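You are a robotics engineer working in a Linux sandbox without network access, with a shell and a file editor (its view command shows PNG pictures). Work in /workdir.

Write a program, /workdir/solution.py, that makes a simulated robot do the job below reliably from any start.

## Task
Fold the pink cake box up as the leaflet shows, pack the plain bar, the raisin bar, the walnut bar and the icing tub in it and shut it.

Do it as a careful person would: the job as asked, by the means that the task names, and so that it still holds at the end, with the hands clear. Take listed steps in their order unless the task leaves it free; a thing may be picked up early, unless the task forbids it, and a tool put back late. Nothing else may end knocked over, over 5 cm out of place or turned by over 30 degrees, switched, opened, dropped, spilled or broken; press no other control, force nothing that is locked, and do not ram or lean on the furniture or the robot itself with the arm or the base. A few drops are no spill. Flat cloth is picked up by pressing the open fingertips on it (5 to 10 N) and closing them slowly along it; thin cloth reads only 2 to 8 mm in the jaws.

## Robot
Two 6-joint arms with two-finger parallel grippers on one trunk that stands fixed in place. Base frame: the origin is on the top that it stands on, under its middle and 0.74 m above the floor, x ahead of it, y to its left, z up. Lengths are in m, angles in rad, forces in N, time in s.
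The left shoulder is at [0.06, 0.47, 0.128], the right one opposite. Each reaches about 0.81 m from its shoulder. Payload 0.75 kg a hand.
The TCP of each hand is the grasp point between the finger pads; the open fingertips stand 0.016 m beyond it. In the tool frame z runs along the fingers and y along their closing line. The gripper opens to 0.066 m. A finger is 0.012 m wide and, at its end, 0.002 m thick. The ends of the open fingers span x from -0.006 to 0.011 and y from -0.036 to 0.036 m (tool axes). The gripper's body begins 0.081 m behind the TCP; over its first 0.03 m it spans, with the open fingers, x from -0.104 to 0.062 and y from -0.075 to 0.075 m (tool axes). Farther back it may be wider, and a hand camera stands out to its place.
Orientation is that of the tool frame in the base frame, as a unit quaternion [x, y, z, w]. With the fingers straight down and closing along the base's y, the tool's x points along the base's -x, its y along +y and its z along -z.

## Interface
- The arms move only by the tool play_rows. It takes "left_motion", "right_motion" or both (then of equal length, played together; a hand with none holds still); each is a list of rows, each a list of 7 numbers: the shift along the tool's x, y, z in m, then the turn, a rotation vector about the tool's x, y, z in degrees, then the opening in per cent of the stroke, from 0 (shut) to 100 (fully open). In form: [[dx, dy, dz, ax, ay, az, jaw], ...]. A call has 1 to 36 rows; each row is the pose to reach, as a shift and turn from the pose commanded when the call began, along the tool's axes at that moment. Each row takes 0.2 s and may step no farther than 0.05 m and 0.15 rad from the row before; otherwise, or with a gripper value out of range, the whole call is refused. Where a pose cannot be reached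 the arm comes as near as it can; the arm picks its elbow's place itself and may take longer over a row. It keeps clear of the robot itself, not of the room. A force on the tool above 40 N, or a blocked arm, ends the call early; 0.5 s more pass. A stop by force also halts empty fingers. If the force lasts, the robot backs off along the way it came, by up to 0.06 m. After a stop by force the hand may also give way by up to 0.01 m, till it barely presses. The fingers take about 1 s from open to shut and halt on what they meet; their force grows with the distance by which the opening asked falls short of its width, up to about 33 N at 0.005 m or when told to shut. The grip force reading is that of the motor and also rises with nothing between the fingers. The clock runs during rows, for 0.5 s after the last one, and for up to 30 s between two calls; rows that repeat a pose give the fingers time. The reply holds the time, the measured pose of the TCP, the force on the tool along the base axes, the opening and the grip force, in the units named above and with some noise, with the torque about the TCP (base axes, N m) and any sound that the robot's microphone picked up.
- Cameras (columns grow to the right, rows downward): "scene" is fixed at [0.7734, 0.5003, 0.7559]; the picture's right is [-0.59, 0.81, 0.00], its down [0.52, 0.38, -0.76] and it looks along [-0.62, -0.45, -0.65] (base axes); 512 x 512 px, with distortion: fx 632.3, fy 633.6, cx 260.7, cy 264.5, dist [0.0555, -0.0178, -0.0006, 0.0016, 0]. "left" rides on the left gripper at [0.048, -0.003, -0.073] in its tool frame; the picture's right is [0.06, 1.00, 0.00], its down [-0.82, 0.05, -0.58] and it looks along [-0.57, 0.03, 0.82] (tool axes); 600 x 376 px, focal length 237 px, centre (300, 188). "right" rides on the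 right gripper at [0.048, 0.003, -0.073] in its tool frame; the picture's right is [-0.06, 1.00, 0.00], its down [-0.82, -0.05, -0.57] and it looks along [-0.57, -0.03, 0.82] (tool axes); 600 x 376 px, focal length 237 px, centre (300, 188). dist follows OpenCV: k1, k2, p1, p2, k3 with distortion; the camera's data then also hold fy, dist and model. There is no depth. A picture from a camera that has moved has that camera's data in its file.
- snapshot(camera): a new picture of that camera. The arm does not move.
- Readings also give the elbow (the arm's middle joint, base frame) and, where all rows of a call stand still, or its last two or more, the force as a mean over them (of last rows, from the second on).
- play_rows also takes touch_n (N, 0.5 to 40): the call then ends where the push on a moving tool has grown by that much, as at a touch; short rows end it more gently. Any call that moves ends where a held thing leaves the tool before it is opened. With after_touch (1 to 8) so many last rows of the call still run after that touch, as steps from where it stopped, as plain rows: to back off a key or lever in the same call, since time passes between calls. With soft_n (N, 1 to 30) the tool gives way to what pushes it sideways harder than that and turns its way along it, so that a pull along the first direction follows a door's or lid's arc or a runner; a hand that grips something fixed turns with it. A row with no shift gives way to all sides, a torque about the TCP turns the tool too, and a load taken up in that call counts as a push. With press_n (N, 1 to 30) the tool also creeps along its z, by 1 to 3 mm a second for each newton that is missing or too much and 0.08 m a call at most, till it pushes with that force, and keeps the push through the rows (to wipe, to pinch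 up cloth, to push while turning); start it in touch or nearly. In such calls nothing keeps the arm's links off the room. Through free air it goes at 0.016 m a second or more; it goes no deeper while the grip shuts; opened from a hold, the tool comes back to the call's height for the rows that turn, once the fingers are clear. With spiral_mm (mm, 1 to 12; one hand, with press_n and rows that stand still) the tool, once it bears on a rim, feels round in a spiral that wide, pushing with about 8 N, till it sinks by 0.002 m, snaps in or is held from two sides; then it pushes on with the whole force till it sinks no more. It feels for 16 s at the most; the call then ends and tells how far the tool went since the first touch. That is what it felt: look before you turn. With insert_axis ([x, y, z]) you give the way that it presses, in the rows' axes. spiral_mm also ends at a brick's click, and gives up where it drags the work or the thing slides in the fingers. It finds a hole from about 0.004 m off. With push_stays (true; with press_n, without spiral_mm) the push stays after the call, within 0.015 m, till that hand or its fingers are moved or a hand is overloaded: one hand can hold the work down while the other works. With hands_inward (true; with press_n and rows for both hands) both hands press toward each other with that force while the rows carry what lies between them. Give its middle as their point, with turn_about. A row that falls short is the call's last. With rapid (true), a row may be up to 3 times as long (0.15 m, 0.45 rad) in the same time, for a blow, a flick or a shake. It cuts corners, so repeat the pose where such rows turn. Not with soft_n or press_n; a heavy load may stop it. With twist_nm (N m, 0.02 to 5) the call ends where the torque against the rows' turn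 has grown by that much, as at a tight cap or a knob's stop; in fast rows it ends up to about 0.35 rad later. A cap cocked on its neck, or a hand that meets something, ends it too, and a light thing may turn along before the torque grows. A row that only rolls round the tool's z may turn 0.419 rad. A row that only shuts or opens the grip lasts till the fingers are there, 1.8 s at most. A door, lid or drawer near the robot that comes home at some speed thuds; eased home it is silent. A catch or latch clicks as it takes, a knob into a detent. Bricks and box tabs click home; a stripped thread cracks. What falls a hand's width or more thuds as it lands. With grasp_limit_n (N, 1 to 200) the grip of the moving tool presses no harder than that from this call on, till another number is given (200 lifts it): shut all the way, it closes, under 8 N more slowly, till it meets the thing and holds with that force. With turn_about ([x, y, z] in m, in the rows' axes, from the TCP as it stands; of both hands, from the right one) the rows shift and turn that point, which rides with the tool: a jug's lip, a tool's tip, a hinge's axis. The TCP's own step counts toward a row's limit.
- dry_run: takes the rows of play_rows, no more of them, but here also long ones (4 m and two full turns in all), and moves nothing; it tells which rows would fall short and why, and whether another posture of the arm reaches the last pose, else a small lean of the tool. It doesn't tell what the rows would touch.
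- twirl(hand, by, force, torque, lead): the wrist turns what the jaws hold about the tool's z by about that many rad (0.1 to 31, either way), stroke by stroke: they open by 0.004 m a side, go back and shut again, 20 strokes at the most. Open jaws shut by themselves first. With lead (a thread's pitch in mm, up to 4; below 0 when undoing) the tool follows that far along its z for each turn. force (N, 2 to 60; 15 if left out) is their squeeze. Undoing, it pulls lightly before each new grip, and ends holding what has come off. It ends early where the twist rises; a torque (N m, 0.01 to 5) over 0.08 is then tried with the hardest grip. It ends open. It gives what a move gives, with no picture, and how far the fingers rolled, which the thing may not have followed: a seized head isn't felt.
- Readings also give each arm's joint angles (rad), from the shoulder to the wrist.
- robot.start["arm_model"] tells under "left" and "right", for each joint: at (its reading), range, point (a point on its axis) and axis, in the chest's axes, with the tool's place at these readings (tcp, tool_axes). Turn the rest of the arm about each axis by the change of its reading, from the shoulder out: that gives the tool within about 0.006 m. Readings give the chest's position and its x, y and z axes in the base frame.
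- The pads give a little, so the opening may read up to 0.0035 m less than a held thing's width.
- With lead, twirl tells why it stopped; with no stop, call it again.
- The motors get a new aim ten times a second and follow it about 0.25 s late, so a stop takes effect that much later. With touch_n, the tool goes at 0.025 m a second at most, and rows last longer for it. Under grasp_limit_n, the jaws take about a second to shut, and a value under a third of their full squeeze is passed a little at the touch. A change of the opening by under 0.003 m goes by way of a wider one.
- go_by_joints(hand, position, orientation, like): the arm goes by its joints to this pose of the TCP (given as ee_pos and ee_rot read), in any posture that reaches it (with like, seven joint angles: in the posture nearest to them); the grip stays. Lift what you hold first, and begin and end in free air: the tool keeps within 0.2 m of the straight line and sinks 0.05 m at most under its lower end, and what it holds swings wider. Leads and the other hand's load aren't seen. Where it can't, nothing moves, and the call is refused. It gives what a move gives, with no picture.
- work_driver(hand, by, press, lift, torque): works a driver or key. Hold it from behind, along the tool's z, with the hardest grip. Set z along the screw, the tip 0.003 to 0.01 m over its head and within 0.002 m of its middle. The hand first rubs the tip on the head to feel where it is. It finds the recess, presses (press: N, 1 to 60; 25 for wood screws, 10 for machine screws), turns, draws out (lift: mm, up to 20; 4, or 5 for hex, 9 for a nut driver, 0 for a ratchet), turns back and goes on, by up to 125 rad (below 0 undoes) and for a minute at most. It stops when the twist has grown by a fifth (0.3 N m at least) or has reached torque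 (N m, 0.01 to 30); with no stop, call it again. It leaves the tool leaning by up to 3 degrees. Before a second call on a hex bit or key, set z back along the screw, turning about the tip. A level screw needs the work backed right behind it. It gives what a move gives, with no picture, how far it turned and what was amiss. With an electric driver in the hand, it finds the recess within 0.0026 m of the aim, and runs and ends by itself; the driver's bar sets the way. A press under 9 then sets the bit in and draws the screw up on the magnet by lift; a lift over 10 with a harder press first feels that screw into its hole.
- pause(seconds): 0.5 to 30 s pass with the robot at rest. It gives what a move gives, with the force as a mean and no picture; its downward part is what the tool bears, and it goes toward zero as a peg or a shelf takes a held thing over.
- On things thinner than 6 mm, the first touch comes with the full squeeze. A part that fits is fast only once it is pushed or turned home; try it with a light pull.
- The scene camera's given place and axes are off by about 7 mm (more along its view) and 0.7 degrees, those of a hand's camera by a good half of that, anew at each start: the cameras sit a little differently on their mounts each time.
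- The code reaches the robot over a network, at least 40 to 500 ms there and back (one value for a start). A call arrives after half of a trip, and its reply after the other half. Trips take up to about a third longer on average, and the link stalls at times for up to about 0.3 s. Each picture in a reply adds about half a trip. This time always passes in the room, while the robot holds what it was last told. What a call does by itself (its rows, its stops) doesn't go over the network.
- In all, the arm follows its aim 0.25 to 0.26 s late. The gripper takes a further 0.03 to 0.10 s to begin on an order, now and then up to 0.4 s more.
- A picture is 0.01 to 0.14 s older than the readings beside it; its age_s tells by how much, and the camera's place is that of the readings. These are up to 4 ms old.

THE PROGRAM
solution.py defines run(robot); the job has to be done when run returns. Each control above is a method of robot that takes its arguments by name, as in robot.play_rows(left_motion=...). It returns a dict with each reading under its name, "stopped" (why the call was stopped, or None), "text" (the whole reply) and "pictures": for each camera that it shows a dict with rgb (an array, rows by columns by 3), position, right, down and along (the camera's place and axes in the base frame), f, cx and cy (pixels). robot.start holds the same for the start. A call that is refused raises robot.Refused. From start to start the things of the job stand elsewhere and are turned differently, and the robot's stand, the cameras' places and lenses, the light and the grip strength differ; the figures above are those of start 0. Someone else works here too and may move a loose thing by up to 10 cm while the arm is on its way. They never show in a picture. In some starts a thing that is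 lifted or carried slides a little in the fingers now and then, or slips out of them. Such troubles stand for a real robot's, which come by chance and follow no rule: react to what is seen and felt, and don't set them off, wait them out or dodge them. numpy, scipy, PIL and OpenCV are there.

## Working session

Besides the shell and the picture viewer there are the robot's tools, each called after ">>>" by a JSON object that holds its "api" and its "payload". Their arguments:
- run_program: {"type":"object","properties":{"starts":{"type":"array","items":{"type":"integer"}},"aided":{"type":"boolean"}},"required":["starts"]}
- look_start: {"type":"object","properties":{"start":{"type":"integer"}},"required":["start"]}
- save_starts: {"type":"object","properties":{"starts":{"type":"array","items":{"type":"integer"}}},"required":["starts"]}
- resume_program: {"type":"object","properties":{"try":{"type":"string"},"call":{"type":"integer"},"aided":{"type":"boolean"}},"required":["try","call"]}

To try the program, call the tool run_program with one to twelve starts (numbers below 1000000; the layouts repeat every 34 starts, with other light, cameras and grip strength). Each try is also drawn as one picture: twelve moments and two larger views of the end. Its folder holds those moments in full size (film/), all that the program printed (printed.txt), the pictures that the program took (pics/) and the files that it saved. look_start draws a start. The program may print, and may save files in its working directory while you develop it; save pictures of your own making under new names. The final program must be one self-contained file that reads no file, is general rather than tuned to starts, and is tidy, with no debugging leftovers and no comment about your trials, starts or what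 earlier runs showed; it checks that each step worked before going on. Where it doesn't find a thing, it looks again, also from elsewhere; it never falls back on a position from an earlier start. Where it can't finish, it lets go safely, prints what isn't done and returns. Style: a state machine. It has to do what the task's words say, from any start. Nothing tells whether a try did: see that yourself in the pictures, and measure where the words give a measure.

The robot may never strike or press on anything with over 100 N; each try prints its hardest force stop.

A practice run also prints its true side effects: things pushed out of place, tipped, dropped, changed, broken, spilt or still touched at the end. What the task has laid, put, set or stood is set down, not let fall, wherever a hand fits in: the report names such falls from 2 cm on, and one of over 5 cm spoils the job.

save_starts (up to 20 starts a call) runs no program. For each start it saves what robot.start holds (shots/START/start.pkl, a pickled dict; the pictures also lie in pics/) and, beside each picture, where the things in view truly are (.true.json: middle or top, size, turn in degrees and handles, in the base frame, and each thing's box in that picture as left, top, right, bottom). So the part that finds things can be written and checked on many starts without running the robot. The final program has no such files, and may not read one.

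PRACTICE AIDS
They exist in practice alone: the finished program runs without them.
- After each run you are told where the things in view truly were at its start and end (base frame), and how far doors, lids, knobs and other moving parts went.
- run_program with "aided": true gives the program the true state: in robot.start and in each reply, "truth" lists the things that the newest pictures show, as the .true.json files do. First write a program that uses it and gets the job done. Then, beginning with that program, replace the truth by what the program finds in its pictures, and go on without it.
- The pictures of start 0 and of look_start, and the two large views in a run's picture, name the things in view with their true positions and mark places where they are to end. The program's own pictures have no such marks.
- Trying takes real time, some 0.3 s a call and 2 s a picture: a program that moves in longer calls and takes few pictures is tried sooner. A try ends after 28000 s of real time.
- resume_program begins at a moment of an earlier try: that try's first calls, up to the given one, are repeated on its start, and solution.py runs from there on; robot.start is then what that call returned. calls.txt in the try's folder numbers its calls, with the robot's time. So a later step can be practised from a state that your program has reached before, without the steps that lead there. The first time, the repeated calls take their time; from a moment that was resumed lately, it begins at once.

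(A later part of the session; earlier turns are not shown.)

```bash
cd /workdir; ls; wc -l src/*.py dev/*.py; cat solution.py
```

```text
__pycache__
cal
dev
geo.py
pics
rect.py
runs
shots
solution.py
src
start0
v
   128 src/p0_math.py
   102 src/p1_blank.py
   244 src/p2_rig.py
   391 src/p3_vision.py
   157 src/p4_moves.py
   117 src/p5_sight.py
   405 src/p6_steps.py
   177 src/p7_machine.py
    11 dev/base.py
    21 dev/data.py
    80 dev/dry.py
    23 dev/e1.py
    15 dev/e10.py
    19 dev/e11.py
    18 dev/e2.py
    22 dev/e3.py
    19 dev/e4.py
    11 dev/e5.py
    17 dev/e6.py
    19 dev/e7.py
     9 dev/e8.py
    18 dev/e9.py
     4 dev/ed.py
    33 dev/errfit.py
    21 dev/ex.py
    78 dev/fitcal.py
     7 dev/h.py
    14 dev/h2.py
    33 dev/kin.py
   112 dev/lib.py
   107 dev/model.py
    19 dev/ov.py
    19 dev/prof.py
    31 dev/servo.py
    24 dev/servo2.py
    18 dev/show.py
    33 dev/st.py
     5 dev/t.py
    25 dev/t_col.py
    14 dev/t_drag.py
    18 dev/t_dry.py
    13 dev/t_dry2.py
    16 dev/t_edge.py
     6 dev/t_find.py
    12 dev/t_k.py
    34 dev/t_obs.py
    11 dev/t_park.py
     7 dev/t_scene.py
    20 dev/t_see.py
    16 dev/t_self.py
    23 dev/t_thing.py
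    16 dev/t_tips.py
    99 dev/xl.py
  2911 total
import sys,os
sys.path.insert(0,'/workdir/dev')
from lib import *
def run(robot):
    whole(robot,talk=True,budget=1900)
```

```bash
cd /workdir; cat src/p0_math.py src/p1_blank.py src/p2_rig.py
```

```text
"""Fold the pink cake box, pack it and shut it.

Lengths are in mm, hinge and tool angles in degrees, joint angles in rad. A side is +1 (left) or -1 (right).
The box frame lies in the middle of the box's floor, x toward the front wall, y toward the left wall.
"""
import re
from collections import Counter, namedtuple
from contextlib import contextmanager, suppress

import cv2
import numpy as np
from scipy import ndimage
from scipy.optimize import least_squares
from scipy.spatial.transform import Rotation

LEFT, RIGHT = 1, -1
SIDES = (RIGHT, LEFT)
UP = np.array([0.0, 0.0, 1.0])


class Setback(Exception):
    """An attempt went wrong; it may be made again."""


class Stopped(Setback):
    """The robot ended a move early."""


class Failed(Exception):
    """A step cannot be finished."""


# ---------------------------------------------------------------- geometry

def vec(*values):
    return np.array(values, float)


def unit(v):
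    return v / (np.linalg.norm(v, axis=-1, keepdims=True) + 1e-12)


def turn(rotvec):
    return cv2.Rodrigues(np.asarray(rotvec, float))[0]


def turn_of(matrix):
    return Rotation.from_matrix(matrix).as_rotvec()


def rx(a):
    c, s = np.cos(a), np.sin(a)
    return np.array([[1, 0, 0], [0, c, -s], [0, s, c]])


def ry(a):
    c, s = np.cos(a), np.sin(a)
    return np.array([[c, 0, s], [0, 1, 0], [-s, 0, c]])


def rz(a):
    c, s = np.cos(a), np.sin(a)
    return np.array([[c, -s, 0], [s, c, 0], [0, 0, 1]])


def sin(degrees):
    return np.sin(np.radians(degrees))


def cos(degrees):
    return np.cos(np.radians(degrees))


def ramp(x, xs, ys):
    return float(np.interp(x, xs, ys))


def wrap(angle, period=360.0):
    return (angle + period / 2) % period - period / 2


# ---------------------------------------------------------------- the arms' kinematics

TOOL_AXES = np.array([[0, 0, 1.0], [0, 1, 0], [-1, 0, 0]])
UPPER_ARM, ELBOW_OFFSET, FOREARM, HAND, FINGERTIP = 300.0, 60.0, 300.0, 199.7, 16.0
JOINT_RANGE = np.array([[-3.05, 3.05], [-1.81, 1.22], [0.04, 3.1], [-3.05, 3.05], [-1.83, 2.19], [-3.05, 3.05]])
STROKE = 66.0


def tool(heading, pitch, roll=0.0):
    """The fingers point along a heading, pitch below level; with no roll the jaws close level, camera beneath."""
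    return rz(np.radians(heading)) @ ry(np.radians(pitch)) @ TOOL_AXES @ rz(np.radians(roll))


def chain(side, q):
    """Axes and places of the six joints, and the pose of the fingertips."""
    shoulder = vec(60, 470 * side, 128)
    waist = rz(-side * q[0])
    elbow = shoulder + waist @ ry(q[1]) @ vec(ELBOW_OFFSET, 0, UPPER_ARM)
    forearm = waist @ ry(q[1] + q[2] - np.pi / 2) @ rx(-side * q[3])
    wrist = elbow + forearm[:, 0] * FOREARM
    hand = forearm @ ry(q[4]) @ rx(-side * q[5]) @ TOOL_AXES
    axes = np.array([-side * UP, waist[:, 1], waist[:, 1], -side * forearm[:, 0], forearm[:, 1], -side * hand[:, 2]])
    places = np.array([shoulder, shoulder, elbow, wrist, wrist, wrist])
    return axes, places, wrist + hand[:, 2] * (HAND + FINGERTIP), hand


def forward(side, q):
    return chain(side, q)[2:]


def inverse(side, tip, hand, near):
    """The joint angles nearest to near that put the fingertips at a pose."""
    wrist = tip - hand[:, 2] * (HAND + FINGERTIP) - vec(60, 470 * side, 128)
    upper, bend = np.hypot(UPPER_ARM, ELBOW_OFFSET), np.arctan2(ELBOW_OFFSET, UPPER_ARM)
    reach = np.linalg.norm(wrist)
    if reach > upper + FOREARM - 0.5:
        raise Setback("a pose is out of reach")
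    heading = np.arctan2(wrist[1], wrist[0])
    lift = np.arccos((upper ** 2 + reach ** 2 - FOREARM ** 2) / (2 * upper * reach))
    q1 = np.arctan2(np.hypot(*wrist[:2]), wrist[2]) - lift - bend
    q2 = np.pi + bend - np.arccos((upper ** 2 + FOREARM ** 2 - reach ** 2) / (2 * upper * FOREARM))
    m = (rz(heading) @ ry(q1 + q2 - np.pi / 2)).T @ hand @ TOOL_AXES.T
    options = [vec(-side * heading, q1, q2, -side * np.arctan2(g * m[1, 0], -g * m[2, 0]),
                   g * np.arccos(np.clip(m[0, 0], -1, 1)), -side * np.arctan2(g * m[0, 1], g * m[0, 2]))
               for g in (1, -1)]
    return min(options, key=lambda q: np.abs(wrap(q - near, 2 * np.pi))[3:] @ vec(1, 1, 0.3))


# ---------------------------------------------------------------- the blank

def blank_panels():
    """Each panel's parent, a point on its crease, the crease's axis and its outline, on the flat blank."""
    def across(*half):
        return list(half) + [(x, -y) for x, y in reversed(half)]

    panels = {
        "floor": (None, None, None, across((-61, 96), (61, 96))),
        "front": ("floor", (61, 0), (0, -1), across((61, 93.5), (117, 93.5), (117, 10), (110, 7), (107, 0.1))),
        "back": ("floor", (-61, 0), (0, 1), across((-118, 93.5), (-61, 93.5))),
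        "lid": ("back", (-118, 0), (0, 1), across((-238, 88), (-118, 88))),
        "tuck": ("lid", (-238, 0), (0, 1), across((-289, 70), (-285, 79.5), (-276, 83.5), (-238, 83.5))),
    }
    ear = [(63, 93.5), (115.5, 93.5), (113.5, 125), (100.5, 150), (66, 150), (63, 147)]
    wing = [(-119.5, 88), (-124.5, 101), (-137.5, 115), (-155, 127.5), (-171, 136), (-215, 136), (-231.5, 88)]
    for s in SIDES:
        for kind, parent, crease, outline in (
                ("front ear", "front", 93.5, ear),
                ("back ear", "back", 93.5, [(-x, y) for x, y in ear]),
                ("wing", "lid", 88, wing),
                ("outer", "floor", 96, [(-61, 96), (61, 96), (61, 153), (-61, 153)]),
                ("top", ("outer", s), 153, [(-59, 153), (59, 153), (59, 157.7), (-59, 157.7)]),
                ("inner", ("top", s), 157.7, [(-57.5, 157.7), (57.5, 157.7), (55.5, 213), (-55.5, 213)])):
            panels[kind, s] = (parent, (0, s * crease), (s, 0), [(x, s * y) for x, y in outline])
    return panels


def carried(hinge):
    """The panels that a crease moves."""
    return [hinge] + [panel for name in HINGES if PANELS[name][0] == hinge for panel in carried(name)]


def rolled_angles(side):
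    return {(kind, side): 90.0 for kind in ("outer", "top", "inner", "front ear", "back ear")}


PANELS = blank_panels()
HINGES = [name for name in PANELS if name != "floor"]
CARRIED = {name: carried(name) for name in HINGES}
NUMBERS = {name: number for number, name in enumerate(PANELS, 1)}
LIMITS = {name: {"front": (-8, 96), "back": (-4, 96), "lid": (-65, 105), "tuck": (-3, 115), "outer": (-4, 96),
                 "top": (-4, 100), "inner": (-4, 120)}.get(name if isinstance(name, str) else name[0], (-50, 125))
          for name in HINGES}
HALF_CARD = 1.0


def rim_samples(outline, spacing=4.0):
    """Points along an outline, the outline's direction there, and points just inside it."""
    corners = np.array([(x, y, 0.0) for x, y in outline])
    points, ways = [], []
    for a, b in zip(corners, np.roll(corners, -1, 0)):
        count = int(np.linalg.norm(b - a) / spacing)
        points += [a + (b - a) * (k + 0.5) / count for k in range(count)]
        ways += [unit(b - a)] * count
    points = np.array(points)
    return points, np.array(ways), points + 4 * unit(corners.mean(0) - points)


RIMS = {name: rim_samples(panel[3]) for name, panel in PANELS.items()}


class Box:
    """Where the box lies and how far each crease is bent."""

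    def __init__(self, x, y, yaw, angles=None):
        self.place = vec(x, y, yaw)
        self.angles = {name: 0.0 for name in HINGES} | (angles or {})

    def bent(self, angles):
        return Box(*self.place, self.angles | angles)

    def rolled(self, side):
        """A side wall that is not rolled in springs half way back."""
        return self.angles["outer", side] > 72

    @property
    def axes(self):
        return rz(np.radians(self.place[2]))

    def at(self, *point):
        return self.axes @ vec(*point) + vec(*self.place[:2], 0)

    def own(self, point):
        """A point of the base frame in the box frame."""
        return (point - self.at(0, 0, 0)) @ self.axes

    def frames(self):
        """For each panel, the turn and shift that take its place on the flat blank into the base frame."""
        frames = {"floor": (self.axes, self.at(0, 0, HALF_CARD))}
        for name in HINGES:
            parent, crease, axis, _ = PANELS[name]
            axes, shift = frames[parent]
            bend, crease = turn(vec(*axis, 0) * np.radians(self.angles[name])), vec(*crease, 0)
            frames[name] = (axes @ bend, shift + axes @ (crease - bend @ crease))
        return frames

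    def outlines(self):
        return {name: np.array([(x, y, 0.0) for x, y in PANELS[name][3]]) @ axes.T + shift
                for name, (axes, shift) in self.frames().items()}


# ---------------------------------------------------------------- moving the arms

JOINT_FRICTION = vec(1.7, 12, 8, 2.7, 4, 2.7) / 1000
JOINT_STIFFNESS = vec(70, 170, 185, 100, 130, 9) * 1000
ROWS_PER_CALL = 36


def camera_mount(side):
    """Place and axes of a hand's camera in the frame of the fingertips."""
    along = unit(vec(-0.574, 0.034 * side, 0.818))
    right = vec(0.06 * side, 0.998, 0)
    right = unit(right - along * (right @ along))
    return vec(47.7, -2.7 * side, -73.2 - FINGERTIP), np.column_stack([right, np.cross(along, right), along])


def sag(side, q):
    """How far each joint's command lies beyond the joint when it only bears the arm."""
    axes, places, _, hand = chain(side, q)

    def rise(joint, arm):
        return np.cross(axes[joint], arm)[2]

    return vec(0, 44e-6 * rise(1, places[3] - places[1]), 23e-6 * rise(2, places[3] - places[2]),
               rise(3, 0.010 * hand[:, 2] - 0.0023 * hand[:, 0]), rise(4, 0.004 * hand[:, 2] - 0.001 * hand[:, 0]), 0)


def give(side, q, force):
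    """How far each joint's command must lead for the fingertips to push with a force."""
    axes, places, tip, _ = chain(side, q)
    return np.cross(axes, tip - places) @ force / JOINT_STIFFNESS


def stride(side, start, end):
    """The way between two postures, in rows of the greatest length."""
    (tip, hand), (new_tip, new_hand) = forward(side, start), forward(side, end)
    return max(np.linalg.norm(new_tip - tip) / 44, np.linalg.norm(turn_of(new_hand @ hand.T)) / 0.14)


class Arm:
    """One arm: its readings, their errors, and what it is believed to have been told."""

    def __init__(self, side, reading):
        self.side, self.name = side, "left" if side == LEFT else "right"
        self.errors = np.zeros(15)  # joint offsets, shift of the base, shift and turn of the camera
        self.way = np.zeros(6)  # the way each joint last went, -1 to 1
        self.jaw = STROKE
        self.read(reading)
        self.resync()

    def read(self, reading):
        self.q = np.delete(reading[self.name + "_joint angles"], 2)
        self.force = vec(*reading[self.name + "_force"])
        self.width = 1000 * reading[self.name + "_width"]

    def resync(self):
        """Take the arm as standing free where it is read."""
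        self.aim = self.q.copy()
        self.told = self.q + sag(self.side, self.q) + JOINT_FRICTION * self.way

    def relocate(self, aim):
        """Take the command as lying elsewhere than was believed."""
        self.aim, self.told = aim, self.told + aim - self.aim

    def pose(self, q=None, errors=None):
        """True pose of the fingertips."""
        errors = self.errors if errors is None else errors
        tip, hand = forward(self.side, (self.q if q is None else q) + errors[:6])
        return tip + errors[6:9], hand

    def camera(self, q, errors=None):
        errors = self.errors if errors is None else errors
        (tip, hand), (place, axes) = self.pose(q, errors), camera_mount(self.side)
        return tip + hand @ (place + errors[9:12]), hand @ turn(errors[12:15]) @ axes

    def joints(self, tip, hand, near=None):
        near = self.aim if near is None else near
        return inverse(self.side, tip - self.errors[6:9], hand, near) - self.errors[:6]

    def posture(self, tip, hand, wrist=1):
        """The joint angles for a pose with the wrist bent the usual way (1) or the other (-1)."""
        q = self.joints(tip, hand)
        return q if q[4] * wrist > 0 else self.joints(tip, hand, q * vec(1, 1, 1, 1, -1, 1) + vec(0, 0, 0, np.pi, 0, np.pi))

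    def leaning(self, waypoint, force):
        """The waypoint to command so that the fingertips rest at this one while they push with a force."""
        tip, hand, jaw = waypoint
        q = self.joints(tip, hand)
        return (*self.pose(q + give(self.side, q, force)), jaw)

    def line(self, waypoints, step=20.0, swing=7.0, after=None):
        """Rows along straight lines through (tip, hand, jaw) waypoints; None keeps a part as it is."""
        q, jaw = after[-1] if after else (self.aim, self.jaw)
        (tip, hand), rows = self.pose(q), []
        for waypoint in waypoints:
            new_tip, new_hand, new_jaw = (*waypoint, None, None)[:3]
            shift = np.zeros(3) if new_tip is None else new_tip - tip
            twist = np.zeros(3) if new_hand is None else turn_of(new_hand @ hand.T)
            opening = 0.0 if new_jaw is None else new_jaw - jaw
            count = int(max(np.linalg.norm(shift) / step, np.degrees(np.linalg.norm(twist)) / swing,
                            abs(opening) / 13) + 0.999) or 1
            for k in np.arange(1, count + 1) / count:
                q = self.joints(tip + shift * k, turn(twist * k) @ hand, q)
                rows.append((q, jaw + opening * k))
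            tip, hand, jaw = tip + shift, turn(twist) @ hand, jaw + opening
        return rows

    def still(self, count):
        return [(self.aim, self.jaw)] * count

    def sweep(self, goal, jaw=None):
        """Rows straight through the joints to a posture."""
        postures = np.linspace(self.aim, goal, 13)
        count = int(15 * max(stride(self.side, a, b) for a, b in zip(postures, postures[1:]))) + 1
        return [(self.aim + (goal - self.aim) * (k + 1) / count, self.jaw if jaw is None else jaw)
                for k in range(count)]

    def command(self, rows):
        """The commands for rows, led by what sag and friction will take away and cut to the length of a step."""
        commands = []
        for q, jaw in rows:
            if (q < JOINT_RANGE[:, 0]).any() or (q > JOINT_RANGE[:, 1]).any():
                raise Setback(f"a pose is beyond the joints of the {self.name} arm")
            self.way = np.clip(self.way + (q - self.aim) / (0.001 + 0.5 * JOINT_FRICTION), -1, 1)
            told = q + sag(self.side, q) + JOINT_FRICTION * self.way
            count = int(stride(self.side, self.told, told)) + 1
            commands += [(self.told + (told - self.told) * (k + 1) / count, jaw) for k in range(count)]
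            self.aim, self.jaw, self.told = q, jaw, told
        return commands

    def encode(self, start, commands):
        """Commands as the robot takes them: shifts and turns from the command at the start."""
        tip, hand = forward(self.side, start)
        motion = []
        for told, jaw in commands:
            new_tip, new_hand = forward(self.side, told)
            shift = hand.T @ (new_tip - tip - (new_hand[:, 2] - hand[:, 2]) * FINGERTIP) / 1000
            motion.append([*map(float, shift), *map(float, np.degrees(turn_of(hand.T @ new_hand))),
                           float(np.clip(100 * jaw / STROKE, 0, 100))])
        return motion


class Rig:
    """Both arms and the cameras."""

    def __init__(self, robot):
        self.robot = robot
        self.arms = {side: Arm(side, robot.start) for side in SIDES}
        self.scene_pose = None
        self.reply = robot.start
        self.clicks = 0
        self.holder = None  # the arm that pins the card, and its force
        self.laden = False

    def take(self, reply):
        self.reply = reply
        self.clicks += str(reply.get("heard")).count("click")
        for arm in self.arms.values():
            arm.read(reply)

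    def play(self, rows, free=True, **options):
        """Play rows of one arm or both; free tells that the hands end touching nothing.

        Card that springs from between the fingers ends a call too; the rest of the rows is then played on.
        """
        commands = {arm: [(arm.told, arm.jaw)] + arm.command(own) for arm, own in rows.items()}
        length = max(map(len, commands.values()))
        commands = {arm: own + own[-1:] * (length - len(own)) for arm, own in commands.items()}
        for last in range(0, length - 1, ROWS_PER_CALL):
            motions = {arm.name + "_motion": arm.encode(own[last][0], own[last + 1:last + 1 + ROWS_PER_CALL])
                       for arm, own in commands.items()}
            self.take(self.robot.play_rows(**motions, **options))
            if self.reply["stopped"]:
                break
        stopped = self.reply["stopped"]
        if free or stopped:
            for arm in rows:
                arm.resync()
        if stopped and (self.laden or "left the tool" not in stopped):
            raise Stopped(stopped)
        if stopped:
            row = last + int(re.search(r"\d+|$", stopped)[0] or 1)
            if self.holder and self.holder[0] not in rows:
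                self.pin(*self.holder)
            self.play({arm: own[min(row, len(own)) - 1:] for arm, own in rows.items()}, free, **options)

    def move(self, arm, *waypoints, step=20.0, swing=7.0, free=True, **options):
        self.play({arm: arm.line(waypoints, step, swing)}, free, **options)

    def settle(self, arm, tip, hand, tolerance=1.5):
        """Take out what a move through free air has left undone."""
        for _ in range(3):
            now_tip, now_hand = arm.pose()
            if np.linalg.norm(now_tip - tip) < tolerance and np.linalg.norm(turn_of(hand @ now_hand.T)) < 0.02:
                break
            self.move(arm, (tip, hand), (None,))
        if np.linalg.norm(arm.pose()[0] - tip) > 7:
            raise Setback(f"the {arm.name} hand does not get to its place")

    def reach(self, arm, *waypoints, **options):
        self.move(arm, *waypoints, **options)
        self.settle(arm, *waypoints[-1][:2])

    def swing(self, arm, goal, jaw=None):
        """Go to a posture straight through the joints."""
        if goal[4] * arm.q[4] < 0:
            tip, hand = forward(arm.side, goal)
            self.take(self.robot.go_by_joints(
                hand=arm.name, position=list(map(float, (tip - hand[:, 2] * FINGERTIP) / 1000)),
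                orientation=list(map(float, Rotation.from_matrix(hand).as_quat())),
                like=list(map(float, np.insert(goal, 2, 0.0)))))
            arm.resync()
        self.play({arm: arm.sweep(goal, jaw)})

    def press(self, rows, force):
        """Play rows while pressing down on what lies just below the fingertips."""
        down = unit(sum(forward(arm.side, arm.told)[1].T @ -UP for arm in rows))
        self.play(rows, False, press_n=force, insert_axis=list(map(float, down)))
        for arm in rows:
            (tip, hand), sunk = arm.pose(arm.aim), arm.pose(arm.q + give(arm.side, arm.q, -force * UP))[0]
            arm.relocate(arm.joints(vec(tip[0], tip[1], sunk[2]), hand))

    def pin(self, arm, force):
        """Press straight down on what lies just below the fingertips, and keep pressing."""
        tip, hand = forward(arm.side, arm.told)
        way = unit(forward(arm.side, arm.told + give(arm.side, arm.told, -UP))[0] - tip)
        self.play({arm: arm.still(12)}, False, press_n=float(force * -way[2]), push_stays=True,
                  insert_axis=list(map(float, hand.T @ way)))
        arm.relocate(arm.q + give(arm.side, arm.q, -force * UP))

    def pause(self, seconds):
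        self.take(self.robot.pause(seconds=seconds))

    def look(self, arm=None):
        """A new picture of a hand's camera, or of the scene camera."""
        name = arm.name if arm else "scene"
        view = View(self.robot.snapshot(camera=name)["pictures"][name])
        if arm:
            view.ride(arm)
        elif self.scene_pose:
            view.place, view.axes = self.scene_pose
        view.mind_pole()
        return view
```

```bash
cd /workdir; cat src/p4_moves.py src/p5_sight.py
```

```text
# ---------------------------------------------------------------- moves in the frame of the box

PARKED = vec(-0.6, -0.45, 1.75, 0, 1.7, 0)


def facing(side, heading, pitch, roll=0.0):
    """A tool that points from its arm's side toward the other; headings above 0 turn it toward the robot."""
    return tool(-side * (90 + heading), pitch, -side * roll)


class Moves:
    """Waypoints are (fingertips, hand, jaw). Points are given in the box frame with y toward the arm's side."""

    def __init__(self, robot):
        self.rig = Rig(robot)
        self.arms = self.rig.arms
        self.box = None

    def mirrored(self, side, vector):
        return self.box.axes @ (vec(*vector) * (1, side, 1))

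    def station(self, side, point, attitude, jaw=0.0, panel="floor", angles=None, finger=None):
        """A waypoint in a panel's frame; with finger, the point is the fingertip that lies that way."""
        axes, shift = self.box.bent(angles or {}).frames()[panel]
        hand, tip = facing(side, *attitude), vec(point[0], side * point[1], point[2] - HALF_CARD * (panel == "floor"))
        if finger is not None:
            tip -= hand[:, 1] * np.sign(hand[:, 1] @ (vec(*finger) * (1, side, 1))) * jaw / 2
        return axes @ tip + shift, axes @ hand, jaw

    def fork(self, side, first, second, way, panel="floor", angles=None):
        """A waypoint that has the two fingertips at two points of a panel's frame, pointing about that way."""
        axes, shift = self.box.bent(angles or {}).frames()[panel]
        first, second, way = (axes @ (vec(*v) * (1, side, 1)) for v in (first, second, way))
        across = side * unit(first - second)
        along = unit(way - across * (way @ across))
        hand = np.column_stack([np.cross(across, along), across, along])
        return shift + (first + second) / 2, hand, float(np.linalg.norm(first - second))

    def on_panel(self, side, panel, point, angles):
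        """Where a point of the flat blank comes to lie in the box frame."""
        axes, shift = Box(0, 0, 0, self.box.angles | angles).frames()[panel]
        return (axes @ (vec(*point) * (1, side, 1)) + shift) * (1, side, 1)

    def pushing(self, side, waypoint, force):
        """The waypoint to command so that the fingertips rest at this one while they push with a force."""
        return self.arms[side].leaning(waypoint, self.mirrored(side, force))

    def enter(self, side, waypoint, offset=(0, 0, 90), wrist=1):
        """Swing to a place beside a waypoint, and go straight in from there, slowly at the end."""
        arm, (tip, hand, jaw), offset = self.arms[side], waypoint, self.mirrored(side, offset)
        self.rig.swing(arm, arm.posture(tip + offset, hand, wrist), jaw)
        rows = arm.line([(tip + 14 * unit(offset), hand)])
        self.rig.play({arm: rows + arm.line([waypoint], 5, after=rows)})
        self.rig.settle(arm, tip, hand)

    def follow(self, side, waypoints, step=7.0, swing=5.0):
        """Go through waypoints in touch with the card."""
        self.rig.move(self.arms[side], *waypoints, step=step, swing=swing, free=False)

    def track(self, side, waypoints, lead=(0, 0, 0), limit=12):
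        """Go through waypoints one by one, leading by what the card's push has held the fingertips back.

        A waypoint may end with the force that is expected there.
        """
        arm, lead = self.arms[side], vec(*lead)
        for tip, hand, jaw, *force in waypoints:
            self.follow(side, [self.pushing(side, (tip + lead, hand, jaw), force or (0, 0, 0))], 9, 6)
            lead = np.clip(lead + 0.8 * (tip - arm.pose()[0]), -limit, limit)
        return lead

    def bear(self, side, goal, way):
        """Push on one way in small steps, till the fingertips are level with a goal or the force is great."""
        arm, way = self.arms[side], self.mirrored(side, way)
        for _ in range(5):
            wanting = (goal - arm.pose()[0]) @ way
            if wanting < 0.8 or np.linalg.norm(arm.force) > 27:
                break
            tip, hand = arm.pose(arm.aim)
            self.follow(side, [(tip + way * min(wanting + 0.5, 4), hand), (None,)])

    @contextmanager
    def straining(self):
        """A stop inside only ends the push early; the holding hand, which it has eased, presses anew."""
        try:
            yield
        except Stopped:
            if self.rig.holder:
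                self.rig.pin(*self.rig.holder)

    def leave(self, side, *offsets):
        """Let a hand's push go, then draw it off by offsets, the first one slowly."""
        arm = self.arms[side]
        start, hand = arm.pose()
        tips = [start + self.mirrored(side, offset) for offset in offsets]
        rows = arm.line([(start, hand), (tips[0],)], 8)
        self.rig.play({arm: rows + arm.line([(tip,) for tip in tips[1:]], 25, after=rows)})

    def hold(self, side, x, y, attitude, force=24):
        """Pin the card to the table with the shut fingertips."""
        self.enter(side, self.station(side, (x, y, 8), attitude), (0, 20, 100))
        self.rig.pin(self.arms[side], force)
        self.rig.holder = self.arms[side], force

    def hold_ear(self, side, wall, force=20):
        """Grip a folded ear and take it down to the floor, which keeps its wall upright; then pin the card."""
        def astride(z, jaw):
            return self.station(side, (33 if wall == "front" else -27, 92, z), (0, 85, 90), jaw)

        self.enter(side, astride(17, 40), (0, 15, 75))
        self.follow(side, [astride(17, 0)] * 3 + [astride(7, 0)], 3)
        self.rig.pin(self.arms[side], force)
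        self.rig.holder = self.arms[side], force

    def release(self, side):
        """Take a pressing hand off the card."""
        arm, self.rig.holder = self.arms[side], None
        if 0.7 < arm.width < 10:
            self.rig.move(arm, (*arm.pose(), 26), (None,))
        self.leave(side, (0, 0, 25), (0, 0, 65), (0, 20, 110))

    def both(self, postures):
        """Take both hands, open, to postures high over the table."""
        for arm in self.arms.values():
            if arm.q[4] < 0:
                self.rig.swing(arm, PARKED)
        self.rig.play({arm: arm.sweep(postures[side], STROKE) for side, arm in self.arms.items()})

    def park(self):
        self.both({side: PARKED for side in SIDES})

    def retreat(self):
        """Let go of whatever the fingers touch and draw the hands back and up, the holding hand last."""
        holder, self.rig.holder = self.rig.holder, None
        if holder:
            self.rig.pin(*holder)
        for arm in sorted(self.arms.values(), key=lambda arm: bool(holder) and arm is holder[0]):
            tip, hand = arm.pose()
            if holder and arm is holder[0]:
                self.release(arm.side)
            elif tip[2] < 220:
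                back = tip - 45 * hand[:, 2] + 5 * UP
                self.rig.move(arm, (tip, hand, min(arm.width + 14, STROKE)), (None,), (back,), step=8, grasp_limit_n=200)
                self.rig.move(arm, (back + max(160 - back[2], 40) * UP,))

    def viewpoint(self, side, target, hand, distance, slant=15):
        """The posture in which a hand's camera sees a point; at a slant of 28 it lies between the fingertips."""
        camera = target - distance * hand @ vec(-sin(slant), 0, cos(slant))
        return self.arms[side].posture(camera - hand @ camera_mount(side)[0], hand)

    def look_from(self, side, *viewpoint):
        self.rig.swing(self.arms[side], self.viewpoint(side, *viewpoint), STROKE)
        return self.rig.look(self.arms[side])

    def note(self, *words):
        pass


# ---------------------------------------------------------------- looking

SURVEY = ((0, 88, 0, 330), (0, 70, 0, 210), (20, 75, 70, 260), (10, 55, 90, 220), (35, 55, 0, 260), (-15, 50, 0, 280),
          (-10, 60, -80, 230), (0, 80, -90, 200))  # heading, pitch, roll, distance
LOOKOUTS = ((150, 270), (260, 250), (170, 180), (240, 330), (60, 170), (260, 110))
BOARD, FLOOR = 10.0, 2.0  # heights of the board's top and the box's floor


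class Looks(Moves):
    """What is known of the box, the table's edge and the things to pack, and the looks that tell it."""

    def __init__(self, robot):
        super().__init__(robot)
        self.edge = None
        self.views = []

    def find(self):
        """Find the flat blank with the scene camera or, failing that, with a hand's."""
        for side in (None, RIGHT, LEFT):
            self.park()
            view = self.look_from(side, vec(200, -60, 0), facing(side, 0, 88), 330, 28) if side else self.rig.look()
            self.box, share = search_place([view], Box(220, -80, 0), 200, 56)
            if share > 0.45:
                return
        raise Setback("the blank is not to be seen")

    def survey(self):
        """Learn the errors of both arms and of the scene camera from pictures of the flat blank."""
        sightings, fingertips, seen_from = [], {}, []
        for side in SIDES:
            arm, views = self.arms[side], []
            for heading, pitch, roll, distance in SURVEY:
                target = vec(max(self.box.place[0] - 10, 200), max(self.box.place[1], -60), 0)
                views.append(self.look_from(side, target, facing(side, heading, pitch, roll), distance, 28))
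                seen = sight(views[-1], self.box, 1.0 if sum(s[0] is arm for s in sightings) < 3 else 0.5)
                if seen:
                    sightings.append(seen)
                    self.box, _ = calibrate(self.rig, self.box, sightings, fingertips)
            rays = find_fingertips(arm, views)
            if rays is not None:
                fingertips[arm] = rays
            seen_from += views
            self.park()
        self.box, misses = calibrate(self.rig, self.box, sightings, fingertips)
        self.note("survey", misses)
        if any(sum(s[0] is arm and miss < 5 for s, miss in zip(sightings, misses)) < 5 for arm in self.arms.values()):
            raise Setback("the pictures of the blank do not agree")
        scene = self.rig.look()
        fit_box([scene], self.box, (30, 22, 16, 11, 8, 5, 4, 3, 3), camera_sd=(9, 0.014))
        self.rig.scene_pose = scene.place, scene.axes
        for view in seen_from:
            view.place, view.axes = view.arm.camera(view.q)
        self.edge = find_table_edge(seen_from)

    def watch(self):
        """Pictures of the box from both sides and from the scene camera."""
        target = self.box.at(-50, 0, 30)
        target[0] = max(target[0], 160)
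        self.both({side: self.viewpoint(side, target, facing(side, 12, 57), 350, 20) for side in SIDES})
        views = [self.rig.look(arm) for arm in self.arms.values()]
        self.park()
        self.views = views + [self.rig.look()]

    def observe(self, before, expected):
        """Look at what has come of a step; if the box is not about where it should be, search the table for it."""
        for _ in range(3):
            self.watch()
            self.box = read_box(self.views, before, expected)
            if search_place(self.views, self.box, 4, 0)[1] > 0.3:
                return
            self.box = expected = search_place(self.views, Box(200, -50, 0, expected.angles), 240, 90)[0]
        raise Failed("the box is not to be seen on the table")

    def glance(self):
        """See from the scene camera where the blank has slid to while its lid rests on a finger."""
        doubts = {"back": 6, "lid": 8, ("back ear", RIGHT): 8, ("wing", RIGHT): 8}
        box, _, support = fit_box([self.rig.look()], self.box.bent({"back": 12}), (12, 10, 8, 6, 4, 3), (5, 5, 2.5),
                                  doubts, (1e-3, 1e-6))
        if support > 35:
            self.box = Box(*box.place, self.box.angles)

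    def table_view(self):
        """The left hand's picture without what lies beyond the table."""
        view = self.rig.look(self.arms[LEFT])
        view.ignore(view.cover([np.array([(self.edge + x, y, 0) for x, y in ((0, -300), (500, -300), (500, 800), (0, 800))])]))
        return view

    def seek(self, name):
        """Look for a thing from one place after another, till it shows well."""
        views, thing = [], None
        for x, y in LOOKOUTS:
            self.rig.swing(self.arms[LEFT], self.viewpoint(LEFT, vec(x, y, 20), tool(-90, 90), 300), STROKE)
            views.append(self.table_view())
            thing = find_thing(views, name, vec(self.edge - 200, 220), 200, BOARD)
            if thing and thing.score > (0.7 if len(views) < 3 else 0.5):
                break
        if not thing:
            raise Setback(f"the {name} is not to be seen")
        return thing

    def spot(self, name, thing):
        """Look again at a thing that should lie below the left hand; gives it and how far off it is."""
        now = find_thing([self.table_view()], name, thing.place, 130, thing.place[2])
        if not now:
            raise Setback(f"the {name} has gone from its place")
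        now = now._replace(heading=thing.heading + wrap(now.heading - thing.heading, 180))
        return now, np.linalg.norm(now.place - thing.place) + 0.4 * abs(now.heading - thing.heading)

    def in_box(self, name):
        """A thing as the last pictures show it inside the box, or None."""
        for height in (FLOOR, FLOOR + 20):
            thing = find_thing(self.views, name, self.box.at(0, 0, 0), 75, height)
            if thing and (np.abs(self.box.own(thing.place)[:2]) < (52, 82)).all():
                return thing._replace(place=self.box.own(thing.place), heading=thing.heading - self.box.place[2])
        return None
```

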